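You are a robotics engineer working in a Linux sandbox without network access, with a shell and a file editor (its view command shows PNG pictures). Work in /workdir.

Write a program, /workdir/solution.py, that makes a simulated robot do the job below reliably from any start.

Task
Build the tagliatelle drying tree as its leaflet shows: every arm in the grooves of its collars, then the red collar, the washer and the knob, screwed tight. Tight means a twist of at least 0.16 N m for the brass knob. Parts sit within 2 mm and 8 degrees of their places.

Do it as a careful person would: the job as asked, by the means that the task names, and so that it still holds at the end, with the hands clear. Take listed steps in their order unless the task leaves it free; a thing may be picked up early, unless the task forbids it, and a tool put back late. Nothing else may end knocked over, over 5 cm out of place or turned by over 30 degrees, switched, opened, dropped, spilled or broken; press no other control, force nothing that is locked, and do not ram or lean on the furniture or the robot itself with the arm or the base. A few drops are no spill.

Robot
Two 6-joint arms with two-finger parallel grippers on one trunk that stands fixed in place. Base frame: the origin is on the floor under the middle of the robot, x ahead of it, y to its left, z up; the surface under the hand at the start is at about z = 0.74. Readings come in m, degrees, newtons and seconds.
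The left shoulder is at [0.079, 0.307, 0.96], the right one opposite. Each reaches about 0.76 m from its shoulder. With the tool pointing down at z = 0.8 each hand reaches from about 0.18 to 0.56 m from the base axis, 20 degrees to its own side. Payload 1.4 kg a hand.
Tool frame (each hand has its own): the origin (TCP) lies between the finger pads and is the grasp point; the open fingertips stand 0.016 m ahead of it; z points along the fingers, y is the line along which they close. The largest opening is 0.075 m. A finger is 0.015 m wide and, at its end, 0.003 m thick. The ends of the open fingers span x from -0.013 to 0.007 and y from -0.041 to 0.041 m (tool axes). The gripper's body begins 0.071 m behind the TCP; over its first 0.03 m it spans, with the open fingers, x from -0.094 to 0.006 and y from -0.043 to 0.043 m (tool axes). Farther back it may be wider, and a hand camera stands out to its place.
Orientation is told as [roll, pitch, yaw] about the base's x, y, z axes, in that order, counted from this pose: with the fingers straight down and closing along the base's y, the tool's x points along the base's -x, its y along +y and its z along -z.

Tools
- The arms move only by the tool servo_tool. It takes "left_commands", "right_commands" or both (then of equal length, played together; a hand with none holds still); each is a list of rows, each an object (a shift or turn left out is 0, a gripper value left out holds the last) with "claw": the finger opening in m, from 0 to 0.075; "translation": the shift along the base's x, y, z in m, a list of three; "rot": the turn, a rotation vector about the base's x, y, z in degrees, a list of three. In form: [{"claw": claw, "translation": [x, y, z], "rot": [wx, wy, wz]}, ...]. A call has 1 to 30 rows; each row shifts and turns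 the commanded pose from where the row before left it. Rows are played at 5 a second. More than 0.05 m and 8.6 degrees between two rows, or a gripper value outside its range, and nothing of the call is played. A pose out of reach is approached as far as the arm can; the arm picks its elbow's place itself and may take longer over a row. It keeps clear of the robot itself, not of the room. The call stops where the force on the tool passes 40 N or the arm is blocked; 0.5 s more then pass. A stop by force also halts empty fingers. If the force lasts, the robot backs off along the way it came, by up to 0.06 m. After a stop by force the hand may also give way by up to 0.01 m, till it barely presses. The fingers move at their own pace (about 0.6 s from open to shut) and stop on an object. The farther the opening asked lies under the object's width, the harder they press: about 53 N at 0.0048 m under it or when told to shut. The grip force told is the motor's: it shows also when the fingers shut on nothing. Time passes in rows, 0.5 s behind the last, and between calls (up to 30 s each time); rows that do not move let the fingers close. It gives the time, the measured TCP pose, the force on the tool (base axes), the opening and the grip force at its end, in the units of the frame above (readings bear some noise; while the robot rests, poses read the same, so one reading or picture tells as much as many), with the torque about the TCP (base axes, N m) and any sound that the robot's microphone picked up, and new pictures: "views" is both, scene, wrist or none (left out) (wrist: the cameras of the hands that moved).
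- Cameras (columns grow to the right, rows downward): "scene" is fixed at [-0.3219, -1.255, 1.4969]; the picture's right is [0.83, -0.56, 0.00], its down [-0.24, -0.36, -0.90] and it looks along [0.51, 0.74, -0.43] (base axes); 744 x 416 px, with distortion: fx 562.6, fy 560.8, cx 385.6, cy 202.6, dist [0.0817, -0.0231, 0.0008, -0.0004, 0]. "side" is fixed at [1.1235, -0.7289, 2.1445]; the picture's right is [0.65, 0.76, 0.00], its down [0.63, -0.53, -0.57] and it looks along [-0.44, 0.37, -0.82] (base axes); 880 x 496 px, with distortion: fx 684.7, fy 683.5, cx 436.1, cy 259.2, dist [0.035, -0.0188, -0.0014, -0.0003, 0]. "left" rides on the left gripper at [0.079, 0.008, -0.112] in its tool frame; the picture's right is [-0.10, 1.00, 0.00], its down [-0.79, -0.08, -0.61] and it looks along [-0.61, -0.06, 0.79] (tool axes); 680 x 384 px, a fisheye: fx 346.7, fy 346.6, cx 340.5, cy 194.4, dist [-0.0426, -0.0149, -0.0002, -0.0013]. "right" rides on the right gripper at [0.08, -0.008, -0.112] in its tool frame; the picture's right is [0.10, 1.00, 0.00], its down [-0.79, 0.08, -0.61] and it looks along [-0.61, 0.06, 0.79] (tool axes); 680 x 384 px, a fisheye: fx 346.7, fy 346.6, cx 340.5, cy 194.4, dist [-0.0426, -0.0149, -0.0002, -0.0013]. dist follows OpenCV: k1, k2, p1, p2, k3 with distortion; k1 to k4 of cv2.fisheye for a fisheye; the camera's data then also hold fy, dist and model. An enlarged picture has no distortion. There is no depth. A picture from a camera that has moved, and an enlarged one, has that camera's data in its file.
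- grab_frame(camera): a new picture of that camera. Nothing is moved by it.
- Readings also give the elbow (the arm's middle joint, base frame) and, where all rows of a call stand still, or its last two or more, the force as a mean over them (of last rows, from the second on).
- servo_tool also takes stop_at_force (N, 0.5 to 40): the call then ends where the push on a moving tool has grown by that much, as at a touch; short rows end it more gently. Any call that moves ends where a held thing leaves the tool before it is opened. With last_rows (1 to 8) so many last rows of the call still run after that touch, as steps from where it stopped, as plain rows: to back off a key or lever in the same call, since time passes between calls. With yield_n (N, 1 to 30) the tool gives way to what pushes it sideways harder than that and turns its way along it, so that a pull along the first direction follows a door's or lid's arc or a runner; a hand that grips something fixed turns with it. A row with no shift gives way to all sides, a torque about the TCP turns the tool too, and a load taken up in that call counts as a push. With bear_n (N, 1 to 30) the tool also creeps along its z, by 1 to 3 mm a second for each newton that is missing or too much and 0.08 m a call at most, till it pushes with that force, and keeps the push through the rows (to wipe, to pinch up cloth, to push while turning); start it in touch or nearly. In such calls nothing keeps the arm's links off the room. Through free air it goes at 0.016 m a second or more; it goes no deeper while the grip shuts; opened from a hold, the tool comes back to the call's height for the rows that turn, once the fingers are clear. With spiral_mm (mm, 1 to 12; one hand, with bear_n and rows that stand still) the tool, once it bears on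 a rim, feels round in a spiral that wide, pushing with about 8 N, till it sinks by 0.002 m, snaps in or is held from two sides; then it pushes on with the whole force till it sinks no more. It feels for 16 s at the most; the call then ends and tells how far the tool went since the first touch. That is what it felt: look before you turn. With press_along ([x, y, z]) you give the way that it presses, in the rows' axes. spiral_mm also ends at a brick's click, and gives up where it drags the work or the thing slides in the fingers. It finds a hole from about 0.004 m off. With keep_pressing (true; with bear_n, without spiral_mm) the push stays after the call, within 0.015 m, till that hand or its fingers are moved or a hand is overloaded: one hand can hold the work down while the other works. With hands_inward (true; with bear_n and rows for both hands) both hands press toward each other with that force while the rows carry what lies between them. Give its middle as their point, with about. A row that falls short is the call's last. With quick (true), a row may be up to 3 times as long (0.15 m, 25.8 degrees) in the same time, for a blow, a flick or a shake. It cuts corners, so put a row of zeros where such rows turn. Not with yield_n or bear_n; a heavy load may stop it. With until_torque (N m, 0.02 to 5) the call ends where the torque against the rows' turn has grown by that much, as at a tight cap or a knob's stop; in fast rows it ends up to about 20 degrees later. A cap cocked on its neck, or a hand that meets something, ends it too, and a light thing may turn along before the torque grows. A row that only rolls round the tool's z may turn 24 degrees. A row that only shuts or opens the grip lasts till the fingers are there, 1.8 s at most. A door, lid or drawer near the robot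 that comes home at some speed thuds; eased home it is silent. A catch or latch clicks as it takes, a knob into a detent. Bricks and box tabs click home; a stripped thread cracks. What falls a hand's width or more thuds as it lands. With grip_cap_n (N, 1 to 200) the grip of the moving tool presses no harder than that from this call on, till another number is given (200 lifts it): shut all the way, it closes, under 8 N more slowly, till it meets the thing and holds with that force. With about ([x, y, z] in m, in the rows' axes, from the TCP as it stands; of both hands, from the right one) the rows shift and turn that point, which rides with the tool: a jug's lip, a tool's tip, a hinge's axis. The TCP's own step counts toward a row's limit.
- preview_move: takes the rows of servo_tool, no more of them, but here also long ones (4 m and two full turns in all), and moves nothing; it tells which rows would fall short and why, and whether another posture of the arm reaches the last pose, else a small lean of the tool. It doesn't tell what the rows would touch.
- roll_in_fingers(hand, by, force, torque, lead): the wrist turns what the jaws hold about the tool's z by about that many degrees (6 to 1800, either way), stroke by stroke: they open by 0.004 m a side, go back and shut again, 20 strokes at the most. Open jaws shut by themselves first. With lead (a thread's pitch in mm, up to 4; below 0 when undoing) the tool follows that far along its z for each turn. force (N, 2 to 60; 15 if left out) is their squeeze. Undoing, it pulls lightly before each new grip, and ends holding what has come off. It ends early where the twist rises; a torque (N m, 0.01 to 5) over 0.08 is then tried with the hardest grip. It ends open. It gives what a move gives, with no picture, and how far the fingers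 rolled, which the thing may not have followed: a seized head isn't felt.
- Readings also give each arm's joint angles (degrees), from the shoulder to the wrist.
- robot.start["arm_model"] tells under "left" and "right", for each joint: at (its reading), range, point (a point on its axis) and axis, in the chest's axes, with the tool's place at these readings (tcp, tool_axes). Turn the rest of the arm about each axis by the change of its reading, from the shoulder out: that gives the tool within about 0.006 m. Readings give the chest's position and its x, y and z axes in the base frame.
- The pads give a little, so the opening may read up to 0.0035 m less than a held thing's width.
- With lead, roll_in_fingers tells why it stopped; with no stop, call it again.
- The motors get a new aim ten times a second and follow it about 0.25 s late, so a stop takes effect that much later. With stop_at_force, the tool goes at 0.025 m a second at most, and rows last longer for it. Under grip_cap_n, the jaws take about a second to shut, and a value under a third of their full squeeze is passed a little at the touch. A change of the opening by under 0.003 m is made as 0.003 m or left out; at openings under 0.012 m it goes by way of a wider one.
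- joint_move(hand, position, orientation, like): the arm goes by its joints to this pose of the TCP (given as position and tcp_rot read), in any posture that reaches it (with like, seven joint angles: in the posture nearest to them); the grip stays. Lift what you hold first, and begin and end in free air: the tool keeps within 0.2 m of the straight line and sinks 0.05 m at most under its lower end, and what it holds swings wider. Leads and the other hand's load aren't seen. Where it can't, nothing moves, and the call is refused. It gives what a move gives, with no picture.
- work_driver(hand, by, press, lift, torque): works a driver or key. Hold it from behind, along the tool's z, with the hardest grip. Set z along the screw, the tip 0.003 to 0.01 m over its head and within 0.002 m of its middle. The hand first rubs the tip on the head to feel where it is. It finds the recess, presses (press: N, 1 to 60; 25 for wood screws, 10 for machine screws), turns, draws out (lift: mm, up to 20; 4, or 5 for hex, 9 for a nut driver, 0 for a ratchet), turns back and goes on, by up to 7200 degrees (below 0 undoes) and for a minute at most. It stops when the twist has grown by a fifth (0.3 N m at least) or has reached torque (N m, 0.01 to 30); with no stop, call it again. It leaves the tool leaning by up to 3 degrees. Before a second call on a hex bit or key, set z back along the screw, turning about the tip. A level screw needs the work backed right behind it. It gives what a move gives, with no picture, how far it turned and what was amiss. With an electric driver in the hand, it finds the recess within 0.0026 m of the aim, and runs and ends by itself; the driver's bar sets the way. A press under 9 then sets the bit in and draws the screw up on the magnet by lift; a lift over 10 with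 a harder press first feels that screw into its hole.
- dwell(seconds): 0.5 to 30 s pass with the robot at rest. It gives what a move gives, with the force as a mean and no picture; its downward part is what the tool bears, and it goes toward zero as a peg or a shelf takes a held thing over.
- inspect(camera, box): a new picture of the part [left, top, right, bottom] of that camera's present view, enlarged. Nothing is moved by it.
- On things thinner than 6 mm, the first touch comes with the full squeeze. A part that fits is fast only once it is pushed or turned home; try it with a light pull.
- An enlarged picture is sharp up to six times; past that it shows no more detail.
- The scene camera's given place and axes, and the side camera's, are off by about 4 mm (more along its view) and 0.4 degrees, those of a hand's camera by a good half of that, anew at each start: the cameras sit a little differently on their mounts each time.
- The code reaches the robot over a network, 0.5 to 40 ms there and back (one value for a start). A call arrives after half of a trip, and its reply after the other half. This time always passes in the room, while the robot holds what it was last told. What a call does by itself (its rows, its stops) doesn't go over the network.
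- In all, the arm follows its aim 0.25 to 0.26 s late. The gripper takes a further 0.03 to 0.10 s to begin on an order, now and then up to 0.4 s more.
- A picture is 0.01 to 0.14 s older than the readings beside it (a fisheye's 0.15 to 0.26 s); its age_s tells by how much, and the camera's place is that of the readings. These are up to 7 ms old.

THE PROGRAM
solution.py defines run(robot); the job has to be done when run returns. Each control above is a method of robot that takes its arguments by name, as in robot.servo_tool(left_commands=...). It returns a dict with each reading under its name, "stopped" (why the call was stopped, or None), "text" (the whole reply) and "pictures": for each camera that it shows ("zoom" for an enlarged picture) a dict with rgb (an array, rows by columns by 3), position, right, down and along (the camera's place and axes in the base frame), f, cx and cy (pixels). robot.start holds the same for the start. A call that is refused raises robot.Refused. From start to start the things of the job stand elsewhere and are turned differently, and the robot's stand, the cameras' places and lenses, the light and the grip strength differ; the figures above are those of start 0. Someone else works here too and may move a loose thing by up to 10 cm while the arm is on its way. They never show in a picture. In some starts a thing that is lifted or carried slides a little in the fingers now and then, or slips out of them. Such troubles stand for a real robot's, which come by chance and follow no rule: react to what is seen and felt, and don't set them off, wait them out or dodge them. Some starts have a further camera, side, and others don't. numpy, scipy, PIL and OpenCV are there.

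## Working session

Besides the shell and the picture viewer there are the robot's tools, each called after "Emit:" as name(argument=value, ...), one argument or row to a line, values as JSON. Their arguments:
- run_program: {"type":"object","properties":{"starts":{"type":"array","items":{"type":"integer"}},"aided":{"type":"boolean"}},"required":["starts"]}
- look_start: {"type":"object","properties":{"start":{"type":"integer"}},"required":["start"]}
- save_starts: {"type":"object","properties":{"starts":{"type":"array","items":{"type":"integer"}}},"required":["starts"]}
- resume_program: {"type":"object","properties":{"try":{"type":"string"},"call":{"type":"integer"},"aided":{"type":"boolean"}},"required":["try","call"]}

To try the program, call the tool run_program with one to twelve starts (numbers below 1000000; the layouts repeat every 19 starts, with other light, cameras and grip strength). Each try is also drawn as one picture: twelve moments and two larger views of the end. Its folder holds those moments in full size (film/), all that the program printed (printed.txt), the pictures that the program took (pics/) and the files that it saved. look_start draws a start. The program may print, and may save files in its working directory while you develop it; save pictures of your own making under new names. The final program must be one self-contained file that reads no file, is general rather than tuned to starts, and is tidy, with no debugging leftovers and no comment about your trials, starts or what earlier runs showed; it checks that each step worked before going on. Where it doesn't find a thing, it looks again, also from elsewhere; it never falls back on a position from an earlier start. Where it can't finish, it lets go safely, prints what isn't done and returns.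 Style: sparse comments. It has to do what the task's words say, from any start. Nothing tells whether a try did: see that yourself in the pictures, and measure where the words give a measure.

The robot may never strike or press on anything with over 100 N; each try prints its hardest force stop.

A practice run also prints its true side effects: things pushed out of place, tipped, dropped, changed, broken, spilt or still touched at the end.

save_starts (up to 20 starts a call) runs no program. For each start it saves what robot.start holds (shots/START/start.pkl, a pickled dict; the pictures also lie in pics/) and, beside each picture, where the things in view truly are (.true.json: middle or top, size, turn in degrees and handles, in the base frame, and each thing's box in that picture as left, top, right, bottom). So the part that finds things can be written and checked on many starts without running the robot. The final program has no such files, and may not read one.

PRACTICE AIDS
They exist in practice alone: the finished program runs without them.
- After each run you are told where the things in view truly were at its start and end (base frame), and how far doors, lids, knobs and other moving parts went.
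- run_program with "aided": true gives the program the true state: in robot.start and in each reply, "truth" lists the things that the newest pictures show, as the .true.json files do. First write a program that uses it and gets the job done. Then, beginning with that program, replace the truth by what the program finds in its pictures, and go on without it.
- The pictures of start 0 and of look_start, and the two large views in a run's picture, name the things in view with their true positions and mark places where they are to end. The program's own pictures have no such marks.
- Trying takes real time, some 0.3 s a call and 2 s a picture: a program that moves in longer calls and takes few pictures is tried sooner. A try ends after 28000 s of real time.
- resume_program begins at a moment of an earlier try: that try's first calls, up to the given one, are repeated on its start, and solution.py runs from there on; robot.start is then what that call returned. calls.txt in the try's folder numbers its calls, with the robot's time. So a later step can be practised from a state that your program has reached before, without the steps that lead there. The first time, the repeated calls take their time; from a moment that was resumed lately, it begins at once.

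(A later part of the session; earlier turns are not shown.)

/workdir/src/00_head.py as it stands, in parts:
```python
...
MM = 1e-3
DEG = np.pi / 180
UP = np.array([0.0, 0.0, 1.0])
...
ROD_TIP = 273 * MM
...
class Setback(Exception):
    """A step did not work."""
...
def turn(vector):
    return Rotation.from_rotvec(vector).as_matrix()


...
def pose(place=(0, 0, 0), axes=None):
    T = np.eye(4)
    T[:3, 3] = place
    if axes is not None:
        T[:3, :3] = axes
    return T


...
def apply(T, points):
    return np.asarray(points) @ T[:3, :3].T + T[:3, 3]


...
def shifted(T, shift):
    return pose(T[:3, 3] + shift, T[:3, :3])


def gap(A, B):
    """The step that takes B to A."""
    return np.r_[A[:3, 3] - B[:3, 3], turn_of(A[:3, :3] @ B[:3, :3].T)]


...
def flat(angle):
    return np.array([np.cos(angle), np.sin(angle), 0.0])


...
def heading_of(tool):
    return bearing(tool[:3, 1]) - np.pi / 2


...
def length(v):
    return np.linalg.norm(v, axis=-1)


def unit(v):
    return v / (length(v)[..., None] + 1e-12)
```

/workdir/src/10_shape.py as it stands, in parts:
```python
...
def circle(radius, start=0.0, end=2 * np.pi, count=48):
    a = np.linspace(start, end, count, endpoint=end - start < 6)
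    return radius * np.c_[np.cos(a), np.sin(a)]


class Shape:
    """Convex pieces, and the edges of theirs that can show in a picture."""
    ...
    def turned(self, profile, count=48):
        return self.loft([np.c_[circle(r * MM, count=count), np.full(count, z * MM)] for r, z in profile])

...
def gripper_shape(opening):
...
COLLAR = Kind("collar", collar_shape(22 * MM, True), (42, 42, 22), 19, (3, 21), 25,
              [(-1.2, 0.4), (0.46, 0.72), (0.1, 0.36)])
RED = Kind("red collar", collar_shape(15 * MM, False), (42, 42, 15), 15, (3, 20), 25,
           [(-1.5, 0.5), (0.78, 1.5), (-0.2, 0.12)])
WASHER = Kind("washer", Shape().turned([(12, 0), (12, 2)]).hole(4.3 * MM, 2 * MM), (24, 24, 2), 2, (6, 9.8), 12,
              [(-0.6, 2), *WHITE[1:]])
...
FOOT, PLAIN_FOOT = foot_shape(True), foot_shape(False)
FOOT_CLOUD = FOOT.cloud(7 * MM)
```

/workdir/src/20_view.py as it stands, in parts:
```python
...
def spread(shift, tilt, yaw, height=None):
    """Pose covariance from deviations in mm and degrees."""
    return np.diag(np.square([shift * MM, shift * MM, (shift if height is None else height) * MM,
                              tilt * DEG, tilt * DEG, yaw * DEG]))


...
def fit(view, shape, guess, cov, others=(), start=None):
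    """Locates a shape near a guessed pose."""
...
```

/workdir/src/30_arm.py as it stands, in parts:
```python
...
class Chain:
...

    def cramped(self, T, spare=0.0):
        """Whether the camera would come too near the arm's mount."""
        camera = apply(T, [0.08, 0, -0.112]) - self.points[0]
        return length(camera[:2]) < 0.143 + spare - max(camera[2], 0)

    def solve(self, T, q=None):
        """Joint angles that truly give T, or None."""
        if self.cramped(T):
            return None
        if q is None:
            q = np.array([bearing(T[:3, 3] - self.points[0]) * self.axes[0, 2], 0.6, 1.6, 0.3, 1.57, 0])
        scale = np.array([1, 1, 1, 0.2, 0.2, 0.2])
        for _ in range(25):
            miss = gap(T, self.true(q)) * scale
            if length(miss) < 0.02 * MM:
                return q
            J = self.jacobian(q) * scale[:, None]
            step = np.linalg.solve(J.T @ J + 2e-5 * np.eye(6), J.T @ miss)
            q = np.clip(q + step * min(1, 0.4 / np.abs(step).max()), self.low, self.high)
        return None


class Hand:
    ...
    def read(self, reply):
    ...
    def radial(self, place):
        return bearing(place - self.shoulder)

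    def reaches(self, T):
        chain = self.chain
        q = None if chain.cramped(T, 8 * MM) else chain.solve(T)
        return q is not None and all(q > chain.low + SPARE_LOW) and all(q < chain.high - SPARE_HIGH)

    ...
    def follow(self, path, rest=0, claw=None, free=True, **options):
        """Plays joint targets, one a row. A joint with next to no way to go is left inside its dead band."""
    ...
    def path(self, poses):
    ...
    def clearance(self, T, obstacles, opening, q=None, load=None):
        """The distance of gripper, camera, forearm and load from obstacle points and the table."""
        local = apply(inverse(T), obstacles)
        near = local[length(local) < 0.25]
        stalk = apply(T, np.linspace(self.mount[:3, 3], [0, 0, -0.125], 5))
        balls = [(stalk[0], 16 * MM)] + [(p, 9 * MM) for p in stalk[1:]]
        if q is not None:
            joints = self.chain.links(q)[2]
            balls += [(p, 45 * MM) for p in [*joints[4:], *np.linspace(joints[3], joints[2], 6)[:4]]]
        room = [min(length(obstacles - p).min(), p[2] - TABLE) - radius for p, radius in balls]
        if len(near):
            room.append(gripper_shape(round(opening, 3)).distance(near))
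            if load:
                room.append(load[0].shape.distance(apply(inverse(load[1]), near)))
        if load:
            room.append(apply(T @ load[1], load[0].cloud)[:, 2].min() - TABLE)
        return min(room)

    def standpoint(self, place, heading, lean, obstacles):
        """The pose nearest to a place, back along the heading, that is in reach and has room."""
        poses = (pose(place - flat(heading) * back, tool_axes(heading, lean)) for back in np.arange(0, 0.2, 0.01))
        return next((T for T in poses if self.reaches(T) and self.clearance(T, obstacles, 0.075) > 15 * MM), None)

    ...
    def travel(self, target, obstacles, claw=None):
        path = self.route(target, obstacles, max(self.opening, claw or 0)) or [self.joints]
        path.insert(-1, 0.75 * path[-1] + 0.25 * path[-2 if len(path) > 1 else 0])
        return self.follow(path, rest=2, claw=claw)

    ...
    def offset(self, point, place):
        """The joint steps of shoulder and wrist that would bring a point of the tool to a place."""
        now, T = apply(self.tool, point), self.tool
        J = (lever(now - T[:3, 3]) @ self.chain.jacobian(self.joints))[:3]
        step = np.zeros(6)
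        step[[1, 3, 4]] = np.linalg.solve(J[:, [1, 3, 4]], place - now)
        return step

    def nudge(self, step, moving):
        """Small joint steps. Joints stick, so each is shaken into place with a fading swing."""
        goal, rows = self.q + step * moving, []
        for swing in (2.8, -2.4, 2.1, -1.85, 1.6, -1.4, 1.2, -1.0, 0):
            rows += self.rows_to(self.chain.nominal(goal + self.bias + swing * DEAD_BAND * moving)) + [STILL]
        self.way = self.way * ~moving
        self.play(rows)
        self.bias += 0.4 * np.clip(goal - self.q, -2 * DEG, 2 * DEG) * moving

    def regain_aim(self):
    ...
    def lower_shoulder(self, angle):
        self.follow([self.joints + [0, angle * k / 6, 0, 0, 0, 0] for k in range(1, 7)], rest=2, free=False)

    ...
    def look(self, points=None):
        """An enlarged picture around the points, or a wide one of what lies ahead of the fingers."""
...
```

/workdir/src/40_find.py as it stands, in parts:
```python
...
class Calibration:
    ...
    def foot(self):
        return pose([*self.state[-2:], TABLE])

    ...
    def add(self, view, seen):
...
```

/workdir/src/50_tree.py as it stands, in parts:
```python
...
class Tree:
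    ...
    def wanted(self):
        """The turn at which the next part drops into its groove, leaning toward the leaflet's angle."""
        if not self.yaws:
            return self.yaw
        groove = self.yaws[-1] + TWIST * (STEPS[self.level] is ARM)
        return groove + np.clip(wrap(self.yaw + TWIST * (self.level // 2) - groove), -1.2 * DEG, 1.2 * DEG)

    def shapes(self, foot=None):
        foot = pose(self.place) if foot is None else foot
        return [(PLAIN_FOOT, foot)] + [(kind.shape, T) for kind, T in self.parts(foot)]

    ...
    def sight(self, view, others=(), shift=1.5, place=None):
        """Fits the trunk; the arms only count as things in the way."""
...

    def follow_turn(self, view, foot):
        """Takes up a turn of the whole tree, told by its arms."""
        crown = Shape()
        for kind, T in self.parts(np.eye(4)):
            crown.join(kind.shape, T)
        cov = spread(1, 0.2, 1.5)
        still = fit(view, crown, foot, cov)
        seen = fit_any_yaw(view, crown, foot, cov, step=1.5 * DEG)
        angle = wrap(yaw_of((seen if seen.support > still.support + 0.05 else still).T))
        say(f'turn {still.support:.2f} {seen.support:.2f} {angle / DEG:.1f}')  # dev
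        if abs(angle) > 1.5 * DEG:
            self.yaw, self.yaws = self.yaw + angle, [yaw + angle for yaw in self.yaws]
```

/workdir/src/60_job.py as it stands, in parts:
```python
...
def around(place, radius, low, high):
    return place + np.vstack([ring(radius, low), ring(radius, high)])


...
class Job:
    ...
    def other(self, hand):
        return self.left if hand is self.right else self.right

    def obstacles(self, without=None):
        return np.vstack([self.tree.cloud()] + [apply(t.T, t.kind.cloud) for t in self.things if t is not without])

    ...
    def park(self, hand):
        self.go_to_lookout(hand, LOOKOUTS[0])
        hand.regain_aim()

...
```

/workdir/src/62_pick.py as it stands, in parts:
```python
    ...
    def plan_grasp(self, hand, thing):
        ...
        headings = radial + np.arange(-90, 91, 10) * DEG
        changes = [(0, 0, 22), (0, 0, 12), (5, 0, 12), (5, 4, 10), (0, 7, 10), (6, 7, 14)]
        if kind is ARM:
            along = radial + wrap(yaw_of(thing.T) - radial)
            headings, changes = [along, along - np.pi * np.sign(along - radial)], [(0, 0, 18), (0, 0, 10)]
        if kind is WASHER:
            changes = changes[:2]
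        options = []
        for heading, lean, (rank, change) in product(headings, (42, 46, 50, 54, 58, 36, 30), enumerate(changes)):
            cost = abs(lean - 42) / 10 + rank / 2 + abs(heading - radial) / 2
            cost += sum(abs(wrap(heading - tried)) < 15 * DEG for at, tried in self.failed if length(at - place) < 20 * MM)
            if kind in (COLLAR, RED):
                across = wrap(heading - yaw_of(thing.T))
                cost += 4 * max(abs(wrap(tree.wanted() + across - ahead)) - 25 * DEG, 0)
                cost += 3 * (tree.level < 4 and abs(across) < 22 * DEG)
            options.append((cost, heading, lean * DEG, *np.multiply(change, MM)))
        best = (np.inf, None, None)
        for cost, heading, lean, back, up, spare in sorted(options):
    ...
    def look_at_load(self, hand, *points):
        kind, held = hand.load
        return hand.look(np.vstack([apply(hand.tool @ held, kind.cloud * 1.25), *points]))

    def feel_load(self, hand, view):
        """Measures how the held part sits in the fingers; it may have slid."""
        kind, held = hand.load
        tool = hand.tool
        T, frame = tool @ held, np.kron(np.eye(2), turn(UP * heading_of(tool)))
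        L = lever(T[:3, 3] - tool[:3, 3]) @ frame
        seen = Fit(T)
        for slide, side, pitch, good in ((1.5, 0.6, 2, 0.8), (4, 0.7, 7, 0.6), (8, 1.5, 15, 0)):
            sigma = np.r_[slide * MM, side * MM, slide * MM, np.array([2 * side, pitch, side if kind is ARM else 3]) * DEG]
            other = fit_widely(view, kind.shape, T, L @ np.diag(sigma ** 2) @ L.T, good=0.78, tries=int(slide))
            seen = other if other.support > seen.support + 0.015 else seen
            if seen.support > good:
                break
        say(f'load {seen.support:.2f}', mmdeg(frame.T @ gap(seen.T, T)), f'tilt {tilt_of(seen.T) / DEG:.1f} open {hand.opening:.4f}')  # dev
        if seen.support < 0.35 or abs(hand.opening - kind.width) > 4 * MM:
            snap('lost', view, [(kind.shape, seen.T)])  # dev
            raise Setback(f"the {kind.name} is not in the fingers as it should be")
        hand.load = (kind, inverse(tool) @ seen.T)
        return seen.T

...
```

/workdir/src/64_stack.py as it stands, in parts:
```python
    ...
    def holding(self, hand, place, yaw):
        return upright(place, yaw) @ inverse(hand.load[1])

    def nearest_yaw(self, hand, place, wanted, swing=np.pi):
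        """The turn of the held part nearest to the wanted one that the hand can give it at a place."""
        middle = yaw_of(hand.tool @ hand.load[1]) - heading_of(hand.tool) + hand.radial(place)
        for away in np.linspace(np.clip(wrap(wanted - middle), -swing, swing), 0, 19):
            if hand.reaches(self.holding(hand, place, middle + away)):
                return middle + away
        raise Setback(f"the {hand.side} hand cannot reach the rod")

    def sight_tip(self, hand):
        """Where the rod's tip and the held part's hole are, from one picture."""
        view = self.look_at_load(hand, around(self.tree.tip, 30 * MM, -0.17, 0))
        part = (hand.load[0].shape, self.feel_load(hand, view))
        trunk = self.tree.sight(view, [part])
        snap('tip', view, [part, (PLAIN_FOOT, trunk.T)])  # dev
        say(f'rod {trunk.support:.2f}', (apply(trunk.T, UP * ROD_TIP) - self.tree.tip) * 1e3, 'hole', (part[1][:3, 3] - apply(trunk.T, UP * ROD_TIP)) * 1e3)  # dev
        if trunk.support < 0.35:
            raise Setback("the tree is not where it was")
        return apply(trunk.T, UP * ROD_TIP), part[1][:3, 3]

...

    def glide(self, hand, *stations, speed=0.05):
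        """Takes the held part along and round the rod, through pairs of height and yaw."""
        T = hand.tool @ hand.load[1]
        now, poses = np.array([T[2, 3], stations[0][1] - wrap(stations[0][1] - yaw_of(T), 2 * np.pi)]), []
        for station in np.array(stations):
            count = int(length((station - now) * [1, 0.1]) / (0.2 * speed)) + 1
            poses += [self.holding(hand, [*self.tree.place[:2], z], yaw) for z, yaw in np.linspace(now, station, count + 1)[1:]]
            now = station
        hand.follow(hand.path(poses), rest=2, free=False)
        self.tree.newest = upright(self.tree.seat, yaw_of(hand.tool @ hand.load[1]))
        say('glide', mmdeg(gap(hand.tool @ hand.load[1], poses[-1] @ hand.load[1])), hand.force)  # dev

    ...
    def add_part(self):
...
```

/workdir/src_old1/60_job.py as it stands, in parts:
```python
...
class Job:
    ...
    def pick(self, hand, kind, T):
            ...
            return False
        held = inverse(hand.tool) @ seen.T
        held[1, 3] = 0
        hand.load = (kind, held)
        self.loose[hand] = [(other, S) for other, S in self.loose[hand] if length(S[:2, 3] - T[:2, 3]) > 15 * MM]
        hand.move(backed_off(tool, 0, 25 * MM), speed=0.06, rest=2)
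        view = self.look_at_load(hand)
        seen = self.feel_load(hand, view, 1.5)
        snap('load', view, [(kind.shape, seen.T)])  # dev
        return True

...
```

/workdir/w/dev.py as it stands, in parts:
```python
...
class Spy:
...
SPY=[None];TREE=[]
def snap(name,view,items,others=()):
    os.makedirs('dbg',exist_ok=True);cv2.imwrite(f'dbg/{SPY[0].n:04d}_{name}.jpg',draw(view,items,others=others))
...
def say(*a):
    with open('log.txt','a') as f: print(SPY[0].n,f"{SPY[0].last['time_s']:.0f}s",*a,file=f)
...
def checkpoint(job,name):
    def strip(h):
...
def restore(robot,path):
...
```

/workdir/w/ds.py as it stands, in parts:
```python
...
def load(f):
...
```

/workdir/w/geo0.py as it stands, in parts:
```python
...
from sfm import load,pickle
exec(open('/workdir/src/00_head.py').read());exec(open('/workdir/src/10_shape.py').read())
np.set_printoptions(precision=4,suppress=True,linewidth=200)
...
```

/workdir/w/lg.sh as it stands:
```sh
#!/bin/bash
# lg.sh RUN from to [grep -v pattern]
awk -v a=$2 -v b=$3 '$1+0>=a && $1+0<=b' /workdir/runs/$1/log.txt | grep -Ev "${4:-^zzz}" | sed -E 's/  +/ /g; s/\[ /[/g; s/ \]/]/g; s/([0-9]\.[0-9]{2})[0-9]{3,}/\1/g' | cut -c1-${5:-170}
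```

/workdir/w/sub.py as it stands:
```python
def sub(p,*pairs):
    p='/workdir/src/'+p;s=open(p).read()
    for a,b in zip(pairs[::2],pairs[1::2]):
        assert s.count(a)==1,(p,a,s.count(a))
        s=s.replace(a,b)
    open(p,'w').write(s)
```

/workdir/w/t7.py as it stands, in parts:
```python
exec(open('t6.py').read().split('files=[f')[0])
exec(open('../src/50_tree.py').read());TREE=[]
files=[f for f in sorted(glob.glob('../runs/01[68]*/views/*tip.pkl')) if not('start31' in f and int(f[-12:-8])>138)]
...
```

```bash
cd /workdir && python3 - <<'E'
import pickle,glob,numpy as np
L=pickle.load(open('/workdir/runs/020_start38/log.pkl','rb'))
for n,name,k,r in L:
    if n in (468,472): print(n,[l for l in r['text'].split('\n') if 'reach' in l])
st=pickle.load(open('/workdir/shots/0/start.pkl','rb'));print(st['arm_model']['right']['range'],st['arm_model']['right']['point'])
# all readings with folded elbow
for f in sorted(glob.glob('runs/0*/log.pkl')):
    try: L=pickle.load(open(f,'rb'))
    except Exception: continue
    seen=set()
    for n,name,k,r in L:
        for s in('left','right'):
            q=r.get(s+'_joint angles')
            if q and q[3]>146 and s+'_commands' in k:
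                key=tuple(np.round(np.array(q)/6))
                if key in seen: continue
                seen.add(key);print(f[5:-8],n,s[0],np.round(q)[[0,1,3,4,5,6]],np.round(r[s+'_position'],3),np.round(r[s+'_force']),np.round(r[s+'_moment'],1),'OUT' if 'out of reach' in r['text'] else '')
E
```

```text
468 ["right hand out of reach, approached as far as the arm can: row 16 (row 16: the arm would meet the robot's body; short by 0.011 m and 0.0 degrees)"]
472 ["right hand out of reach, approached as far as the arm can: row 1 (row 1: the arm would meet the robot's body; short by 0.022 m and 1.0 degrees)"]
[[-148.0, 173.0], [-88.0, 118.0], [0.0, 0.0], [2.0, 175.0], [-88.0, 88.0], [2.0, 178.0], [-118.0, 118.0]] [[0.06, -0.3, -0.0409], [0.0783, -0.292, 0.0], [0.0783, -0.292, 0.0], [0.0947, -0.2848, 0.2634], [0.3238, -0.1847, 0.2966], [0.3599, -0.169, 0.2226], [0.3235, -0.1845, 0.1873]]Traceback (most recent call last):
  File "<stdin>", line 11, in <module>
ValueError: not enough values to unpack (expected 4, got 3)
```

```bash
cd /workdir && ls runs/020_start38 | head -30; ls runs/020_start38/film
```

```text
calls.txt
cp_127.pkl
cp_138.pkl
cp_153.pkl
cp_162.pkl
cp_182.pkl
cp_193.pkl
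cp_212.pkl
cp_225.pkl
cp_233.pkl
cp_248.pkl
cp_258.pkl
cp_278.pkl
cp_288.pkl
cp_305.pkl
cp_31.pkl
cp_314.pkl
cp_330.pkl
cp_342.pkl
cp_359.pkl
cp_368.pkl
cp_392.pkl
cp_403.pkl
cp_419.pkl
cp_429.pkl
cp_53.pkl
cp_69.pkl
cp_88.pkl
cp_97.pkl
dbg
00_0s.png
01_45s.png
02_70s.png
03_124s.png
04_188s.png
05_249s.png
06_349s.png
07_435s.png
08_604s.png
09_844s.png
10_938s.png
11_1093s.png
```

```bash
cd /workdir && python3 - <<'E'
import pickle,glob,numpy as np
for f in sorted(glob.glob('runs/0*/log.pkl')):
    try: L=pickle.load(open(f,'rb'))
    except Exception: continue
    seen=set()
    for row in L:
        if len(row)!=4: continue
        n,name,k,r=row
        for s in('left','right'):
            q=r.get(s+'_joint angles')
            if q and (q[3]>144 or 'body' in r['text']) and s+'_commands' in k:
                key=tuple(np.round(np.array(q)/6))
                if key in seen: continue
                seen.add(key);print(f[5:-8],n,s[0],np.round(q)[[0,1,3,4,5,6]],np.round(r[s+'_position'],3),np.round(r[s+'_tcp_rot']),np.round(r[s+'_force']),np.round(r[s+'_moment'],1),'OUT' if 'out of reach' in r['text'] else '')
E
cd runs; python3 -c "
import cv2
a=cv2.imread('020_start38/film/11_1093s.png');print(a.shape);cv2.imwrite('/tmp/a.png',a)"
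```

```text
016_start5 148 r [ 14.  12. 147. -26.  78. -11.] [ 0.406 -0.185  0.816] [  0. -48.  30.] [ 2. -0.  4.] [-0.1  0.1  0. ] 
016_start5 150 r [ 14.  24. 144. -35.  79. -10.] [ 0.423 -0.182  0.78 ] [ -0. -48.  30.] [ 0. -0.  3.] [-0.   0.1  0.1] 
018_start31 679 r [  3.  14. 146. -21.  89.   2.] [ 0.41  -0.277  0.797] [  2. -41.   1.] [ 0. -1.  5.] [-0.   0.1  0.1] 
018_start38 30 r [ 42.  12. 145. -25. 127.  28.] [ 0.383 -0.117  0.839] [ -1. -57.  -2.] [ 5.  2. -3.] [ 0.  -0.1  0.1] 
018_start38 144 r [-36. -29. 157.  44.  62. -55.] [ 0.193 -0.339  0.85 ] [ 10. -28.  19.] [ 4. -0.  1.] [-0.1  0.  -0.1] OUT
018_start38 145 r [-28. -23. 157.  33.  62. -46.] [ 0.223 -0.329  0.838] [ 10. -29.  19.] [-2. -3.  4.] [0. 0. 0.] 
018_start38 147 r [-30. -30. 157.  44.  63. -46.] [ 0.191 -0.32   0.849] [ 14. -25.  15.] [ 3.  1. -0.] [ 0.1 -0.1  0. ] OUT
018_start38 158 r [-27. -26. 159.  36.  64. -40.] [ 0.202 -0.32   0.836] [ 13. -24.  13.] [-1. -3.  2.] [0.1 0.  0.1] 
018_start38 168 r [-28. -26. 159.  40.  64. -46.] [ 0.189 -0.317  0.834] [ 14. -23.  17.] [ 2.  1. -1.] [-0.1  0.  -0.1] OUT
018_start38 169 r [-27. -22. 159.  36.  63. -47.] [ 0.196 -0.319  0.827] [ 14. -24.  18.] [-2. -2.  3.] [-0.  0.  0.] 
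018_start38 172 r [-28.  -7. 155.  26.  61. -52.] [ 0.229 -0.332  0.808] [ 14. -26.  22.] [-2.  3.  2.] [-0.   0.2 -0.1] OUT
018_start38 173 r [-28.  -7. 152.  26.  61. -52.] [ 0.248 -0.343  0.817] [ 11. -28.  24.] [-2.  4.  1.] [-0.   0.1 -0.1] 
018_start38 179 r [-23. -33. 157.  45.  67. -38.] [ 0.19  -0.313  0.855] [ 12. -22.  14.] [ 1. -4.  1.] [ 0.  -0.1  0.1] OUT
018_start38 187 r [-23. -25. 159.  37.  68. -36.] [ 0.195 -0.314  0.834] [ 13. -21.  13.] [-0. -3.  2.] [0.1 0.  0. ] 
018_start38 193 r [-18. -25. 158.  38.  68. -33.] [ 0.2   -0.304  0.838] [ 13. -20.  14.] [-3. -2. -2.] [ 0.1 -0.   0.1] 
018_start38 195 r [-18. -25. 157.  38.  68. -33.] [ 0.2   -0.304  0.838] [ 13. -20.  14.] [-1. -1. -2.] [ 0.1 -0.  -0. ] 
018_start38 199 r [-18. -25. 155.  45.  66. -43.] [ 0.187 -0.297  0.847] [ 15. -20.  24.] [ 0.  0. -4.] [-0.1  0.  -0.1] OUT
018_start38 204 r [-18. -25. 155.  46.  65. -45.] [ 0.185 -0.297  0.848] [ 16. -20.  25.] [-2.  2. -2.] [-0.1 -0.  -0. ] OUT
018_start38 205 r [ -8. -15. 160.  15.  66. -28.] [ 0.25  -0.277  0.814] [ 11. -28.  22.] [ 1. -2.  4.] [0.  0.1 0.1] OUT
018_start38 209 r [ -9.   7. 139.  57.  58. -96.] [ 0.214 -0.274  0.832] [ 24. -32.  73.] [ 3. -0. -0.] [-0.1  0.1  0.1] OUT
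018_start51 149 r [ 16.  11. 148. -25.  90.   1.] [ 0.401 -0.202  0.811] [  1. -45.  15.] [ 0. -0.  3.] [0.1 0.1 0. ] 
018_start51 151 r [ 15.  23. 146. -34.  90.   0.] [ 0.417 -0.2    0.774] [  1. -45.  15.] [0. 1. 4.] [-0.   0.1 -0.1] 
018_start51 158 r [ 15.  13. 144. -23.  89.   1.] [ 0.417 -0.201  0.816] [  1. -46.  14.] [ 0.  1. -5.] [ 0.  -0.1  0. ] 
018_start51 228 r [ 15.  17. 144. -27.  90.   0.] [ 0.422 -0.201  0.802] [  0. -46.  15.] [ 1. -0. -5.] [ 0.  -0.1 -0.1] 
020_start31 380 r [  3.  14. 145. -20.  90.   2.] [ 0.41  -0.278  0.797] [  2. -40.   1.] [ 0. -0.  4.] [-0.   0.1  0. ] 
020_start38 30 r [ 42.  12. 145. -25. 126.  27.] [ 0.384 -0.116  0.839] [ -1. -57.  -1.] [ 4.  3. -3.] [ 0.  -0.1  0.1] 
020_start38 157 r [-24.   3. 156.  -3.  55. -50.] [ 0.312 -0.34   0.796] [  2. -42.  33.] [ 0. -0.  4.] [ 0.   0.2 -0.1] 
020_start38 159 r [-21.  15. 157. -18.  56. -46.] [ 0.322 -0.33   0.761] [  2. -42.  33.] [-0. -2.  4.] [0.  0.  0.1] 
020_start38 160 r [-21.  15. 157. -18.  56. -46.] [ 0.322 -0.33   0.76 ] [  2. -42.  33.] [-1. -1.  3.] [0.  0.1 0. ] 
020_start38 161 r [-20.   7. 155.  -8.  57. -46.] [ 0.326 -0.33   0.787] [  1. -41.  34.] [-1. -1. -4.] [ 0.  -0.1  0. ] 
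020_start38 252 l [ 32.  10. 148. -17. 113.  19.] [0.365 0.168 0.809] [  6. -44.  -7.] [1. 0. 5.] [ 0.1  0.1 -0. ] 
020_start38 254 l [ 32.  20. 148. -28. 113.  19.] [0.374 0.169 0.774] [  6. -44.  -7.] [-1. -2.  4.] [0.  0.  0.1] 
020_start38 257 l [ 31.  13. 147. -20. 112.  19.] [0.376 0.167 0.802] [  6. -45.  -7.] [ 1.  1. -6.] [ 0.  -0.1 -0. ] 
020_start38 309 l [ 23.   6. 154. -22. 107.  11.] [0.366 0.217 0.809] [  7. -44.  -8.] [-1.  1.  4.] [ 0.1  0.1 -0.1] 
020_start38 311 l [ 22.  18. 154. -34. 106.  11.] [0.375 0.217 0.774] [  7. -44.  -7.] [-1. -1.  4.] [0.  0.1 0.1] 
020_start38 313 l [ 22.  10. 152. -24. 107.  11.] [0.375 0.218 0.801] [  7. -44.  -7.] [ 0.  1. -6.] [-0.1 -0.1 -0. ] 
020_start38 363 l [ 11.   2. 159. -25. 100.   2.] [0.36  0.268 0.809] [  8. -44.  -8.] [-0.  0.  4.] [ 0.   0.1 -0. ] 
020_start38 365 l [ 10.  16. 157. -37.  99.   2.] [0.374 0.268 0.774] [  7. -44.  -8.] [-1. -2.  4.] [0.  0.1 0.1] 
020_start38 367 l [ 10.   8. 156. -28.  99.   2.] [0.374 0.27  0.799] [  7. -44.  -8.] [-1.  0. -6.] [-0.1 -0.1 -0. ] 
020_start38 422 r [ -8.   4. 159. -19. 108.  22.] [ 0.327 -0.373  0.792] [ -1. -40. -36.] [-1. -2.  4.] [0.  0.1 0.1] 
020_start38 424 r [-10.  18. 158. -32. 107.  20.] [ 0.337 -0.382  0.756] [ -1. -40. -35.] [-0.  1.  7.] [ 0.   0.1 -0.1] 
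020_start38 425 r [ -9.  18. 157. -33. 108.  21.] [ 0.346 -0.382  0.76 ] [ -0. -41. -36.] [-2. -1.  3.] [0.  0.1 0.1] 
020_start38 428 r [ -9.   9. 156. -22. 108.  21.] [ 0.342 -0.383  0.784] [ -1. -40. -36.] [ 0.  1. -4.] [-0.  -0.1 -0. ] 
020_start38 468 r [-30.  -5. 153.   2.  64. -35.] [ 0.313 -0.386  0.824] [  2. -39.  12.] [ 0.  3. 19.] [-0.7  2.9 -0.3] OUT
020_start51 149 r [ 19.  12. 147. -24.  99.  11.] [ 0.403 -0.199  0.81 ] [  2. -45.   4.] [ 1. -1.  4.] [-0.   0.1  0.1] 
020_start51 151 r [ 18.  23. 145. -34.  98.  10.] [ 0.417 -0.197  0.776] [  2. -46.   4.] [-1.  0.  4.] [-0.1  0.1 -0.1] 
020_start51 152 r [ 18.  23. 144. -33.  98.  10.] [ 0.421 -0.197  0.778] [  2. -46.   3.] [-2. -0. -1.] [ 0.1 -0.  -0. ] 
020_start51 155 r [ 18.  17. 144. -26.  98.  10.] [ 0.415 -0.2    0.798] [  2. -45.   4.] [-0.  0. -6.] [ 0.  -0.1  0.1] 
(400, 640, 3)
```

View /tmp/a.png

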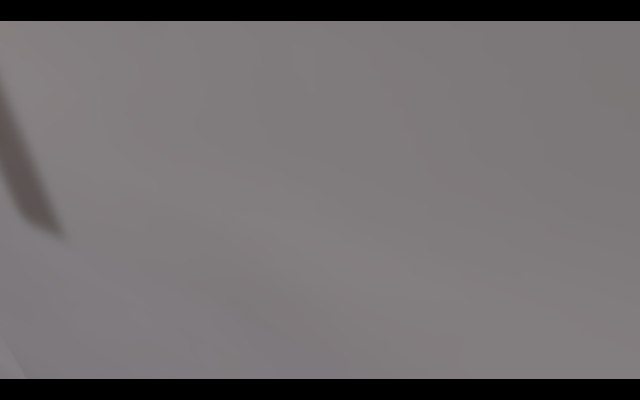

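```bash
cd /workdir && cat > w/t11.py <<'E'
import cv2,json,numpy as np
ims=[]
for cam,box in (('scene',(60,120,460,416)),('side',(60,0,560,370))):
    im=cv2.imread(f'/workdir/shots/0/pics/000_{cam}.png') 
    if im is None: im=cv2.imread(f'/workdir/start0/pics/000_{cam}.png')
    c=json.load(open(f'/workdir/start0/pics/000_{cam}.json'))
    R=np.array([c['right'],c['down'],c['along']]);s=2
    im=cv2.resize(im,None,fx=s,fy=s,interpolation=cv2.INTER_CUBIC)
    def px(p):
        q=R@(np.array(p)-c['position']);return tuple(int(x) for x in (q[:2]/q[2]*c['f']+[c['cx'],c['cy']])*s)
    for p in ([0.165,-0.42,0.845],[0.06,-0.3,0.92],[0.06,-0.3,0.84],[0.06,-0.3,0.74]): cv2.circle(im,px(p),3,(0,0,255),-1)
    x,y=px([0.1,-0.3,0.85]);ims.append(im[max(y-260,0):max(y-260,0)+500,max(x-320,0):max(x-320,0)+640])
h=min(i.shape[0] for i in ims);cv2.imwrite('/tmp/a.png',np.hstack([i[:h] for i in ims]))
E
python3 w/t11.py
```

```text
(no output)
```

View /tmp/a.png

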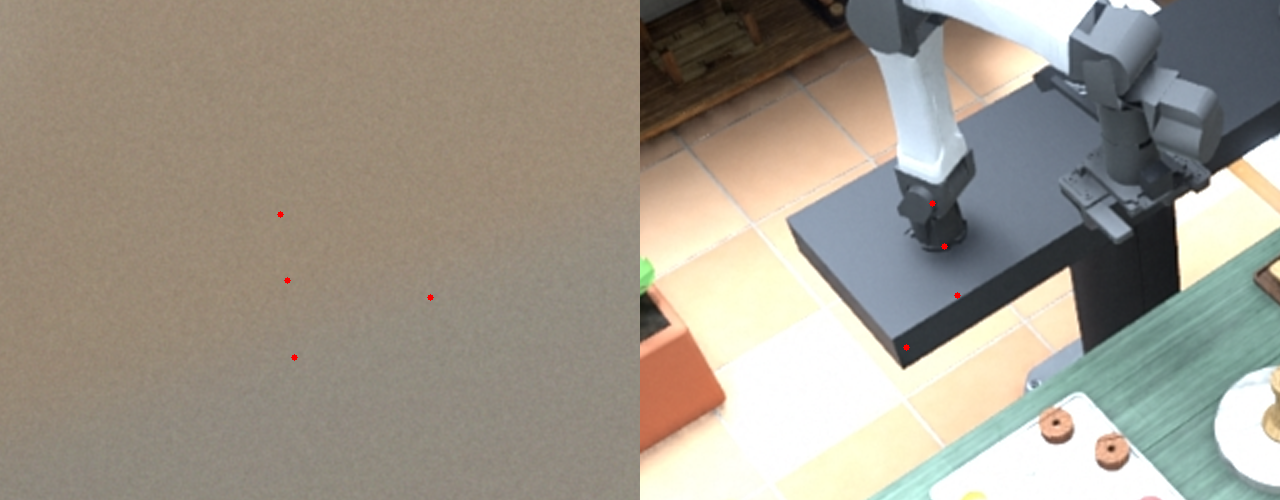

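```bash
cd /workdir && rm -rf src_old3 && cp -r src src_old3 && cd w && python3 - <<'E'
from sub import sub
sub('30_arm.py',
'''    def cramped(self, T, spare=0.0):
        """Whether the camera would come too near the arm's mount."""
        camera = apply(T, [0.08, 0, -0.112]) - self.points[0]
        return length(camera[:2]) < 0.143 + spare - max(camera[2], 0)
''','''    def headroom(self, T):
        """The camera's distance from the plate that carries the arm, and from the arm's foot."""
        x, _, z = apply(T, [0.08, 0, -0.112]) - self.points[0]
        return x - 0.125 + max(z, 0)
''',
'''        if self.cramped(T):
            return None
''','''        if self.headroom(T) < 10 * MM:
            return None
''',
'q = None if chain.cramped(T, 8 * MM) else chain.solve(T)','q = None if chain.headroom(T) < 18 * MM else chain.solve(T)',
'''for p, radius in balls]
''','''for p, radius in balls]
        room.append(self.chain.headroom(T))
''',
'''        self.bias += 0.4 * np.clip(goal - self.q, -2 * DEG, 2 * DEG) * moving
''','''        self.bias += np.where(moving, 0.4, 1) * np.clip(goal - self.q, -2 * DEG, 2 * DEG)
''')
sub('10_shape.py',
'''FOOT_CLOUD =''','''ROD = Shape().turned([(4, -60), (4, -1), (3, 0)], 24)
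FOOT_CLOUD =''',
'(6, 9.8), 12,','(6, 9.8), 40,')
sub('50_tree.py',
'''    def follow_turn(''','''    def sight_tip(self, view, others):
        """The place of the rod's tip. The parts have play on the rod, so its own edges have the last word."""
        trunk = self.sight(view, others)
        if trunk.support < 0.35:
            raise Setback("the tree is not where it was")
        guess = trunk.T @ pose(UP * ROD_TIP)
        rod = fit(view, ROD, guess, spread(0.7, 0.1, 0.01, 0.4), [*others, *self.shapes(trunk.T)[1:]])
        say(f'  rod {trunk.support:.2f} {rod.support:.2f}', (guess[:3, 3] - self.tip) * 1e3, gap(rod.T, guess)[:3] * 1e3)  # dev
        return (rod.T if rod.support > 0.4 else guess)[:3, 3]

    def follow_turn(''')
s=open('../src/64_stack.py').read()
a=s.index('    def sight_tip(');b=s.index('    def glide(')
s=s[:a]+'''    def watch_tip(self, hand):
        """Stands a hand where it sees the rod's tip across the other hand's line of sight."""
        tip = self.tree.tip
        for swing, lean in product((15, 0), (45, 52)):
            heading = hand.radial(tip) - np.sign(hand.shoulder[1]) * swing * DEG
            target = hand.standpoint(tip + UP * 0.075 - flat(heading) * 0.2, heading, lean * DEG, self.obstacles())
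            if target is not None:
                return hand.travel(target, self.obstacles(), 0.075)

    def sight_hole(self, hand):
        """Where the rod's tip and the held part's hole are. The other hand's picture settles the depth."""
        tree, shape = self.tree, hand.load[0].shape
        view = self.look_at_load(hand, around(tree.tip, 28 * MM, -70 * MM, 0))
        T = self.feel_load(hand, view)
        tip = tree.sight_tip(view, [(shape, T)])
        snap('tip', view, [(shape, T), (ROD, pose(tip))])  # dev
        side = self.other(hand).look(around(tree.tip, 45 * MM, -55 * MM, 35 * MM))
        gripper = gripper_shape(hand.opening)
        shift = tree.sight_tip(side, [(shape, T), (gripper, hand.tool)]) - tip
        rays = [np.r_[unit(tip - v.eye), 0, 0, 0] for v in (view, side)]
        cov = spread(0.3, 0.3, 0.3) + sum(np.outer(ray, ray) for ray in rays) * (2 * MM) ** 2
        seen = fit(side, shape, shifted(T, shift), cov, [(gripper, shifted(hand.tool, shift))])
        across = np.cross(UP, rays[1][:3])
        depth = (seen.T[:3, 3] - shift - T[:3, 3]) @ across / (rays[0][:3] @ across)
        snap('side', side, [(shape, seen.T), (ROD, pose(tip + shift)), (gripper, shifted(hand.tool, shift))])  # dev
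        say(f'side {seen.support:.2f} {seen.count} depth {depth * 1e3:.2f} hole', (T[:3, 3] - tip + rays[0][:3] * depth) @ turn(UP * heading_of(hand.tool)) * 1e3)  # dev
        return tip - rays[0][:3] * depth * (seen.support > 0.45), T[:3, 3]

    def line_up(self, hand, yaw, aside):
        """Brings the held part's hole over the rod's tip. Returns the shoulder's turn down to the tip."""
        tip, kind = self.tree.tip, hand.load[0]
        q = hand.path([self.holding(hand, tip + aside - UP * 2 * MM, yaw)])[0]
        hand.follow(np.linspace(hand.joints, q - [0, 2.0 * DEG, 0, 0, 0, 0], 7)[1:], rest=3)
        for _ in range(5):
            tip, _ = self.sight_hole(hand)
            step = hand.offset(hand.load[1][:3, 3], tip + aside)
            off = np.abs(step) * [0, 0, 0, 1, 1, 0] > (0.25 if kind in (COLLAR, RED) else 0.16) * DEG
            if not off.any():
                break
            hand.nudge(step, off)
        return step[1]

    def thread(self, hand):
        """Lowers the held part onto the rod by the shoulder alone, which keeps its line."""
        tree = self.tree
        self.park(self.other(hand))
        yaw = self.nearest_yaw(hand, tree.tip + UP * 20 * MM, tree.wanted(), 20 * DEG * (hand.load[0] is not WASHER))
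        hand.travel(self.holding(hand, tree.tip + UP * 20 * MM, yaw), self.obstacles())
        self.watch_tip(self.other(hand))
        for aside in (-0.3, -0.3, -1.5, 0.8, -2.6):
            angle = self.line_up(hand, yaw, flat(heading_of(hand.tool)) * aside * MM) + 0.9 * DEG
            for more in (angle, 0.7 * DEG):
                hand.lower_shoulder(more)
                tip, hole = self.sight_hole(hand)
                if hole[2] < tip[2] - 3 * MM and length((hole - tip)[:2]) < 7 * MM:
                    tree.newest = hand.tool @ hand.load[1]
                    return self.park(self.other(hand))
            hand.lower_shoulder(-2.4 * DEG)
        raise Setback(f"the {hand.load[0].name} did not go onto the rod")

'''+s[b:]
open('../src/64_stack.py','w').write(s)
sub('62_pick.py',
'''            cost = abs(lean - 42) / 10 + rank''','''            cost = abs(lean - (33 if kind is WASHER else 42)) / 10 + rank''',
'(42, 46, 50, 54, 58, 36, 30)','(42, 46, 50, 54, 58, 38, 34, 30)',
'''        say(f'load {seen.support:.2f}',''','''        snap('load', view, [(kind.shape, seen.T)])  # dev
        say(f'load {seen.support:.2f}',''')
E
cat > x4.py <<'E'
def run(robot):
    robot=SPY[0]=Spy(robot)
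    try:
        job=restore(robot,'/workdir/runs/020_start38/cp_419.pkl')
        job.add_part();checkpoint(job,'washer')
    except Exception: say(traceback.format_exc());print(traceback.format_exc()[-600:])
    finally: pickle.dump(robot.log,open('log.pkl','wb'))
E
cd .. && w/mk.sh w/x4.py && sed -n 415,421p runs/020_start38/calls.txt | cut -c1-150
```

```text
415 943.7 s servo_tool
416 944.6 s servo_tool
417 946.2 s servo_tool
418 948.6 s servo_tool
419 948.7 s inspect
420 954.2 s servo_tool
421 954.2 s inspect
```

Emit:
resume_program(
  try="020_start38",
  call=419,
  aided=true,
)

```text
start 38: the program ran to its end; ended at 1054 s after 75 calls; force stops 0; side effects: tree washer is still touched; picture: runs/021_start38/film.png
truly, at the start (base frame, m): marble tree foot middle [0.503, -0.122, 0.876], turned 166.0 degrees; drying arm middle [0.433, 0.272, 0.761], turned 1.0 degrees; drying arm middle [0.434, 0.224, 0.761], turned 1.0 degrees; drying arm middle [0.436, 0.176, 0.761], turned 1.0 degrees; drying arm middle [0.437, 0.128, 0.761], turned 1.0 degrees; drying arm middle [0.438, 0.08, 0.761], turned 1.0 degrees; drying arm middle [0.439, 0.032, 0.761], turned 1.0 degrees; grooved collar middle [0.436, -0.557, 0.751], turned 37.0 degrees; grooved collar middle [0.613, -0.492, 0.751], turned -81.0 degrees; grooved collar middle [0.394, -0.301, 0.756], turned -133.0 degrees; grooved collar middle [0.414, -0.429, 0.756], turned -145.0 degrees; grooved collar middle [0.323, -0.329, 0.756], turned -106.0 degrees; red top collar middle [0.487, -0.317, 0.752], turned -70.0 degrees; wide washer middle [0.343, -0.385, 0.755], turned -90.0 degrees; brass knob middle [0.351, -0.465, 0.756], turned 100.0 degrees; drying arm tray middle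 [0.436, 0.152, 0.748], turned -89.0 degrees
truly, at the end (base frame, m): marble tree foot middle [0.452, -0.12, 0.876], turned 162.0 degrees; drying arm middle [0.453, -0.12, 0.981], turned -49.0 degrees; drying arm middle [0.452, -0.12, 0.957], turned -79.0 degrees; drying arm middle [0.452, -0.12, 0.933], turned -108.0 degrees; drying arm middle [0.453, -0.12, 0.862], turned -19.0 degrees; drying arm middle [0.452, -0.119, 0.909], turned 41.0 degrees; drying arm middle [0.453, -0.12, 0.886], turned 12.0 degrees; grooved collar middle [0.452, -0.12, 0.945], turned 86.0 degrees; grooved collar middle [0.452, -0.119, 0.969], turned -64.0 degrees; grooved collar middle [0.453, -0.12, 0.874], turned -3.0 degrees; grooved collar middle [0.452, -0.12, 0.921], turned -123.0 degrees; grooved collar middle [0.452, -0.119, 0.898], turned -153.0 degrees; red top collar middle [0.453, -0.12, 0.99], turned -49.0 degrees; wide washer middle [0.443, -0.125, 1.03], turned -43.0 degrees; brass knob middle [0.355, -0.467, 0.756], turned 100.0 degrees; leaflet middle [0.736, -0.096, 0.873], turned -89.0 degrees
ine_up(hand, yaw, flat(heading_of(hand.tool)) * aside * MM) + 0.9 * DEG
            ~~~~~~~~~~~~^^^^^^^^^^^^^^^^^^^^^^^^^^^^^^^^^^^^^^^^^^^^^^^^^^^^^
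  File "solution.py", line 1530, in line_up
    tip, _ = self.sight_hole(hand)
             ~~~~~~~~~~~~~~~^^^^^^
  File "solution.py", line 1514, in sight_hole
    shift = tree.sight_tip(side, [(shape, T), (gripper, hand.tool)]) - tip
            ~~~~~~~~~~~~~~^^^^^^^^^^^^^^^^^^^^^^^^^^^^^^^^^^^^^^^^^^
  File "solution.py", line 1046, in sight_tip
    raise Setback("the tree is not where it was")
<run_path>.Setback: the tree is not where it was
```

```bash
cd /workdir; ls runs | tail -3; w/lg.sh 021_start38 419 520 'zzz' 200; ls runs/021_start38/dbg | tr '\n' ' '
```

```text
020_start38
020_start51
021_start38
421 954s survey t0.70 w0.63 k0.83
421 954s grasp [0.19 -10. 34. 0. 0. 46. 16.53]
423 959s close 0.62 [0.45 -0.45 -0.05 -0.39 0.45 0.4]
426 964s gripped 0.0214 [1.81 -0.49 -0.89 -0.39 -0.02 0.16]
428 966s load 0.74 [8.53 0.3 -1.39 0.09 -1.02 0.44] tilt 1.1 open 0.0214
428 966s checkpoint picked12
432 980s load 0.75 [0.51 0.01 -0.23 -0.39 -0.13 0.1] tilt 1.9 open 0.0214
432 980s rod 0.72 0.92 [1.45 1.3 -0.62] [0.51 0.31 0.24]
433 980s rod 0.72 0.83 [1.57 1.72 -1.44] [0.06 -0.96 0.59]
433 980s side 0.24 118 depth -1.49 hole [-5.2 1.08 14.06]
435 985s load 0.73 [0.68 -0.02 -0.29 -0.02 -0.03 -0.13] tilt 2.3 open 0.0214
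435 985s rod 0.74 0.91 [1.66 1.37 -0.6] [0.49 0.36 0.23]
436 985s rod 0.73 0.83 [1.61 1.86 -2.14] [0.05 -0.98 0.61]
436 985s side 0.26 118 depth -2.18 hole [-4.33 0.06 13.98]
438 988s load 0.80 [-0.49 0.1 0.3 0.5 -0.38 0.3] tilt 0.5 open 0.0214
438 988s rod 0.71 0.99 [1.04 1.98 -0.56] [0.03 0.09 0.]
439 988s rod 0.73 0.82 [1.59 2.1 -2.44] [-0.32 -0.34 -0.]
439 988s side 0.38 92 depth -2.81 hole [-2.37 0.08 -0.89]
441 990s load 0.80 [-0.2 0. 0.08 0.06 0.06 0.2] tilt 0.4 open 0.0214
441 990s rod 0.71 0.99 [0.83 2.84 -0.4] [0.02 0.07 0.]
442 990s rod 0.72 0.83 [1.56 2.26 -2.72] [-0.31 -0.34 -0.]
442 990s side 0.39 92 depth -2.64 hole [-2.32 0.09 -0.85]
445 995s load 0.72 [1.38 -0.13 -0.54 -0.51 -0.21 -0.12] tilt 2.0 open 0.0214
445 995s rod 0.73 0.90 [1.58 1.47 -0.56] [0.53 0.32 0.24]
446 995s rod 0.75 0.82 [1.38 2.54 -3.21] [0.07 -0.96 0.62]
446 995s side 0.28 118 depth -2.88 hole [-6.99 -0.61 12.55]
448 1000s load 0.73 [-0.35 0.08 0.12 -0.21 0.03 0.28] tilt 2.5 open 0.0214
448 1000s rod 0.71 0.91 [0.94 2.42 -0.43] [0.53 0.31 0.25]
449 1000s rod 0.75 0.82 [1.34 2.74 -3.67] [0.05 -0.95 0.63]
449 1000s side 0.25 120 depth -2.30 hole [-4.86 -0.61 13.65]
451 1002s load 0.80 [-1.04 0.05 0.44 0.5 -0.34 -0.13] tilt 0.6 open 0.0214
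451 1002s rod 0.72 0.99 [0.93 2.47 -0.78] [0.01 0.08 0.]
452 1002s rod 0.73 0.76 [1.33 2.94 -3.87] [-0.28 -0.35 -0.]
452 1002s side 0.32 101 depth -1.69 hole [-2.41 -0.45 -1.27]
454 1005s load 0.80 [-0.48 -0.04 0.2 0.01 0.11 0.] tilt 0.5 open 0.0214
454 1005s rod 0.72 0.99 [0.82 2.49 -0.8] [0.05 0.03 -0.]
455 1005s rod 0.72 0.78 [1.29 3.08 -4.07] [-0.25 -0.33 -0.]
455 1005s side 0.33 97 depth -1.52 hole [-2.45 -0.47 -1.21]
458 1010s load 0.73 [0.85 -0.1 -0.35 0.08 -0.16 -0.23] tilt 1.9 open 0.0214
458 1010s rod 0.74 0.91 [1.39 1.11 -0.6] [0.51 0.36 0.23]
459 1010s rod 0.72 0.82 [1.31 3.14 -4.49] [-0.09 -0.84 0.68]
459 1010s side 0.27 119 depth -1.45 hole [-6.86 -1.84 11.74]
461 1014s load 0.73 [0.45 0.06 -0.15 -0.04 -0.08 0.06] tilt 2.5 open 0.0214
461 1014s rod 0.74 0.91 [1.29 1.97 -0.64] [0.52 0.34 0.24]
462 1014s rod 0.74 0.83 [1.21 3.36 -4.78] [-0.06 -0.81 0.7]
462 1014s side 0.23 121 depth -1.87 hole [-5.13 -0.41 12.83]
464 1017s load 0.79 [-0.82 0.05 0.32 0.02 0.08 0.16] tilt 0.4 open 0.0214
464 1017s rod 0.73 0.99 [1.27 1.79 -0.68] [-0.01 0.1 0.]
465 1017s rod 0.42 0.61 [1.88 2.16 -0.76] [-0.32 -0.26 -0.]
465 1017s side 0.25 163 depth 1.21 hole [-0.27 -0.14 -2.3]
467 1020s load 0.81 [-0.35 0.02 0.23 0.04 0.03 -0.2] tilt 0.4 open 0.0214
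467 1020s rod 0.70 0.99 [0.63 2. -0.55] [0.02 0.1 0.]
468 1020s rod 0.43 0.62 [1.72 2.64 -0.66] [-0.35 -0.25 -0.]
468 1020s side 0.23 133 depth 0.07 hole [-0.08 -0.21 -1.97]
471 1024s load 0.73 [0.3 -0.08 -0.15 -0.26 -0. -0.01] tilt 2.3 open 0.0214
471 1024s rod 0.73 0.89 [1.55 1.73 -0.53] [0.49 0.31 0.26]
472 1024s rod 0.40 0.60 [1.85 2.4 -1.17] [-0.3 -0.44 0.3]
472 1024s side 0.17 173 depth 1.96 hole [-1.81 -1.24 12.41]
474 1029s load 0.72 [0.26 0.05 -0.16 -0.04 -0.06 0.33] tilt 2.8 open 0.0214
474 1029s rod 0.71 0.91 [1.14 2.22 -0.39] [0.47 0.3 0.24]
475 1029s rod 0.37 0.59 [1.72 2.89 -1.18] [-0.48 -0.12 -0.18]
475 1029s side 0.17 162 depth 1.19 hole [-0.48 -1.24 13.69]
477 1034s load 0.72 [0.11 -0.01 -0.03 -0.12 -0.04 0.14] tilt 2.9 open 0.0214
477 1034s rod 0.71 0.90 [1.35 1.63 -0.44] [0.47 0.27 0.25]
478 1034s rod 0.37 0.59 [1.64 3.26 -1.19] [-0.45 -0.2 -0.11]
478 1034s side 0.18 166 depth 1.00 hole [-0.47 0.64 13.87]
480 1038s load 0.73 [0.16 0. -0.05 0.05 -0.03 0.17] tilt 2.9 open 0.0214
480 1038s rod 0.73 0.91 [1.02 2.32 -0.51] [0.48 0.3 0.26]
481 1038s rod 0.42 0.57 [1.71 3.07 -1.57] [-0.2 -0.48 0.26]
481 1038s side 0.19 173 depth 1.20 hole [-0.09 -0.32 13.88]
483 1041s load 0.81 [-0.57 -0.03 0.23 0.2 -0.11 -0.21] tilt 0.7 open 0.0214
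483 1041s rod 0.72 0.99 [0.75 2.49 -0.86] [0.03 0.08 0.]
484 1041s rod 0.42 0.56 [2.04 2.82 -1.9] [-0.46 -0.25 -0.]
484 1041s side 0.24 95 depth -2.34 hole [-0.5 -0.42 -1.07]
486 1044s load 0.81 [-0.46 0.03 0.28 0.04 -0.03 -0.01] tilt 0.7 open 0.0214
486 1044s rod 0.73 0.99 [0.77 1.92 -0.69] [0.05 0.05 0.]
487 1044s rod 0.41 0.51 [1.97 2.9 -1.95] [-0.39 -0.19 -0.]
487 1044s side 0.23 99 depth -0.86 hole [0.78 -0.36 -1.51]
490 1048s load 0.73 [0.61 -0.14 -0.32 0.08 -0.05 -0.19] tilt 2.1 open 0.0214
490 1048s rod 0.71 0.90 [1.06 2.16 -0.66] [0.51 0.34 0.24]
491 1048s rod 0.43 0.57 [1.83 3.14 -1.99] [-0.31 -0.21 -0.12]
491 1048s side 0.31 79 depth -4.21 hole [-10.42 -2.55 15.38]
493 1053s load 0.72 [1.12 0.08 -0.36 -0.41 -0.13 0.2] tilt 2.4 open 0.0214
493 1053s rod 0.72 0.91 [1.3 1.79 -0.65] [0.49 0.28 0.22]
494 1053s Traceback (most recent call last):
0421_survey.jpg 0423_close.jpg 0428_load.jpg 0432_load.jpg 0432_tip.jpg 0433_side.jpg 0435_load.jpg 0435_tip.jpg 0436_side.jpg 0438_load.jpg 0438_tip.jpg 0439_side.jpg 0441_load.jpg 0441_tip.jpg 0442_side.jpg 0445_load.jpg 0445_tip.jpg 0446_side.jpg 0448_load.jpg 0448_tip.jpg 0449_side.jpg 0451_load.jpg 0451_tip.jpg 0452_side.jpg 0454_load.jpg 0454_tip.jpg 0455_side.jpg 0458_load.jpg 0458_tip.jpg 0459_side.jpg 0461_load.jpg 0461_tip.jpg 0462_side.jpg 0464_load.jpg 0464_tip.jpg 0465_side.jpg 0467_load.jpg 0467_tip.jpg 0468_side.jpg 0471_load.jpg 0471_tip.jpg 0472_side.jpg 0474_load.jpg 0474_tip.jpg 0475_side.jpg 0477_load.jpg 0477_tip.jpg 0478_side.jpg 0480_load.jpg 0480_tip.jpg 0481_side.jpg 0483_load.jpg 0483_tip.jpg 0484_side.jpg 0486_load.jpg 0486_tip.jpg 0487_side.jpg 0490_load.jpg 0490_tip.jpg 0491_side.jpg 0493_load.jpg 0493_tip.jpg 
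```

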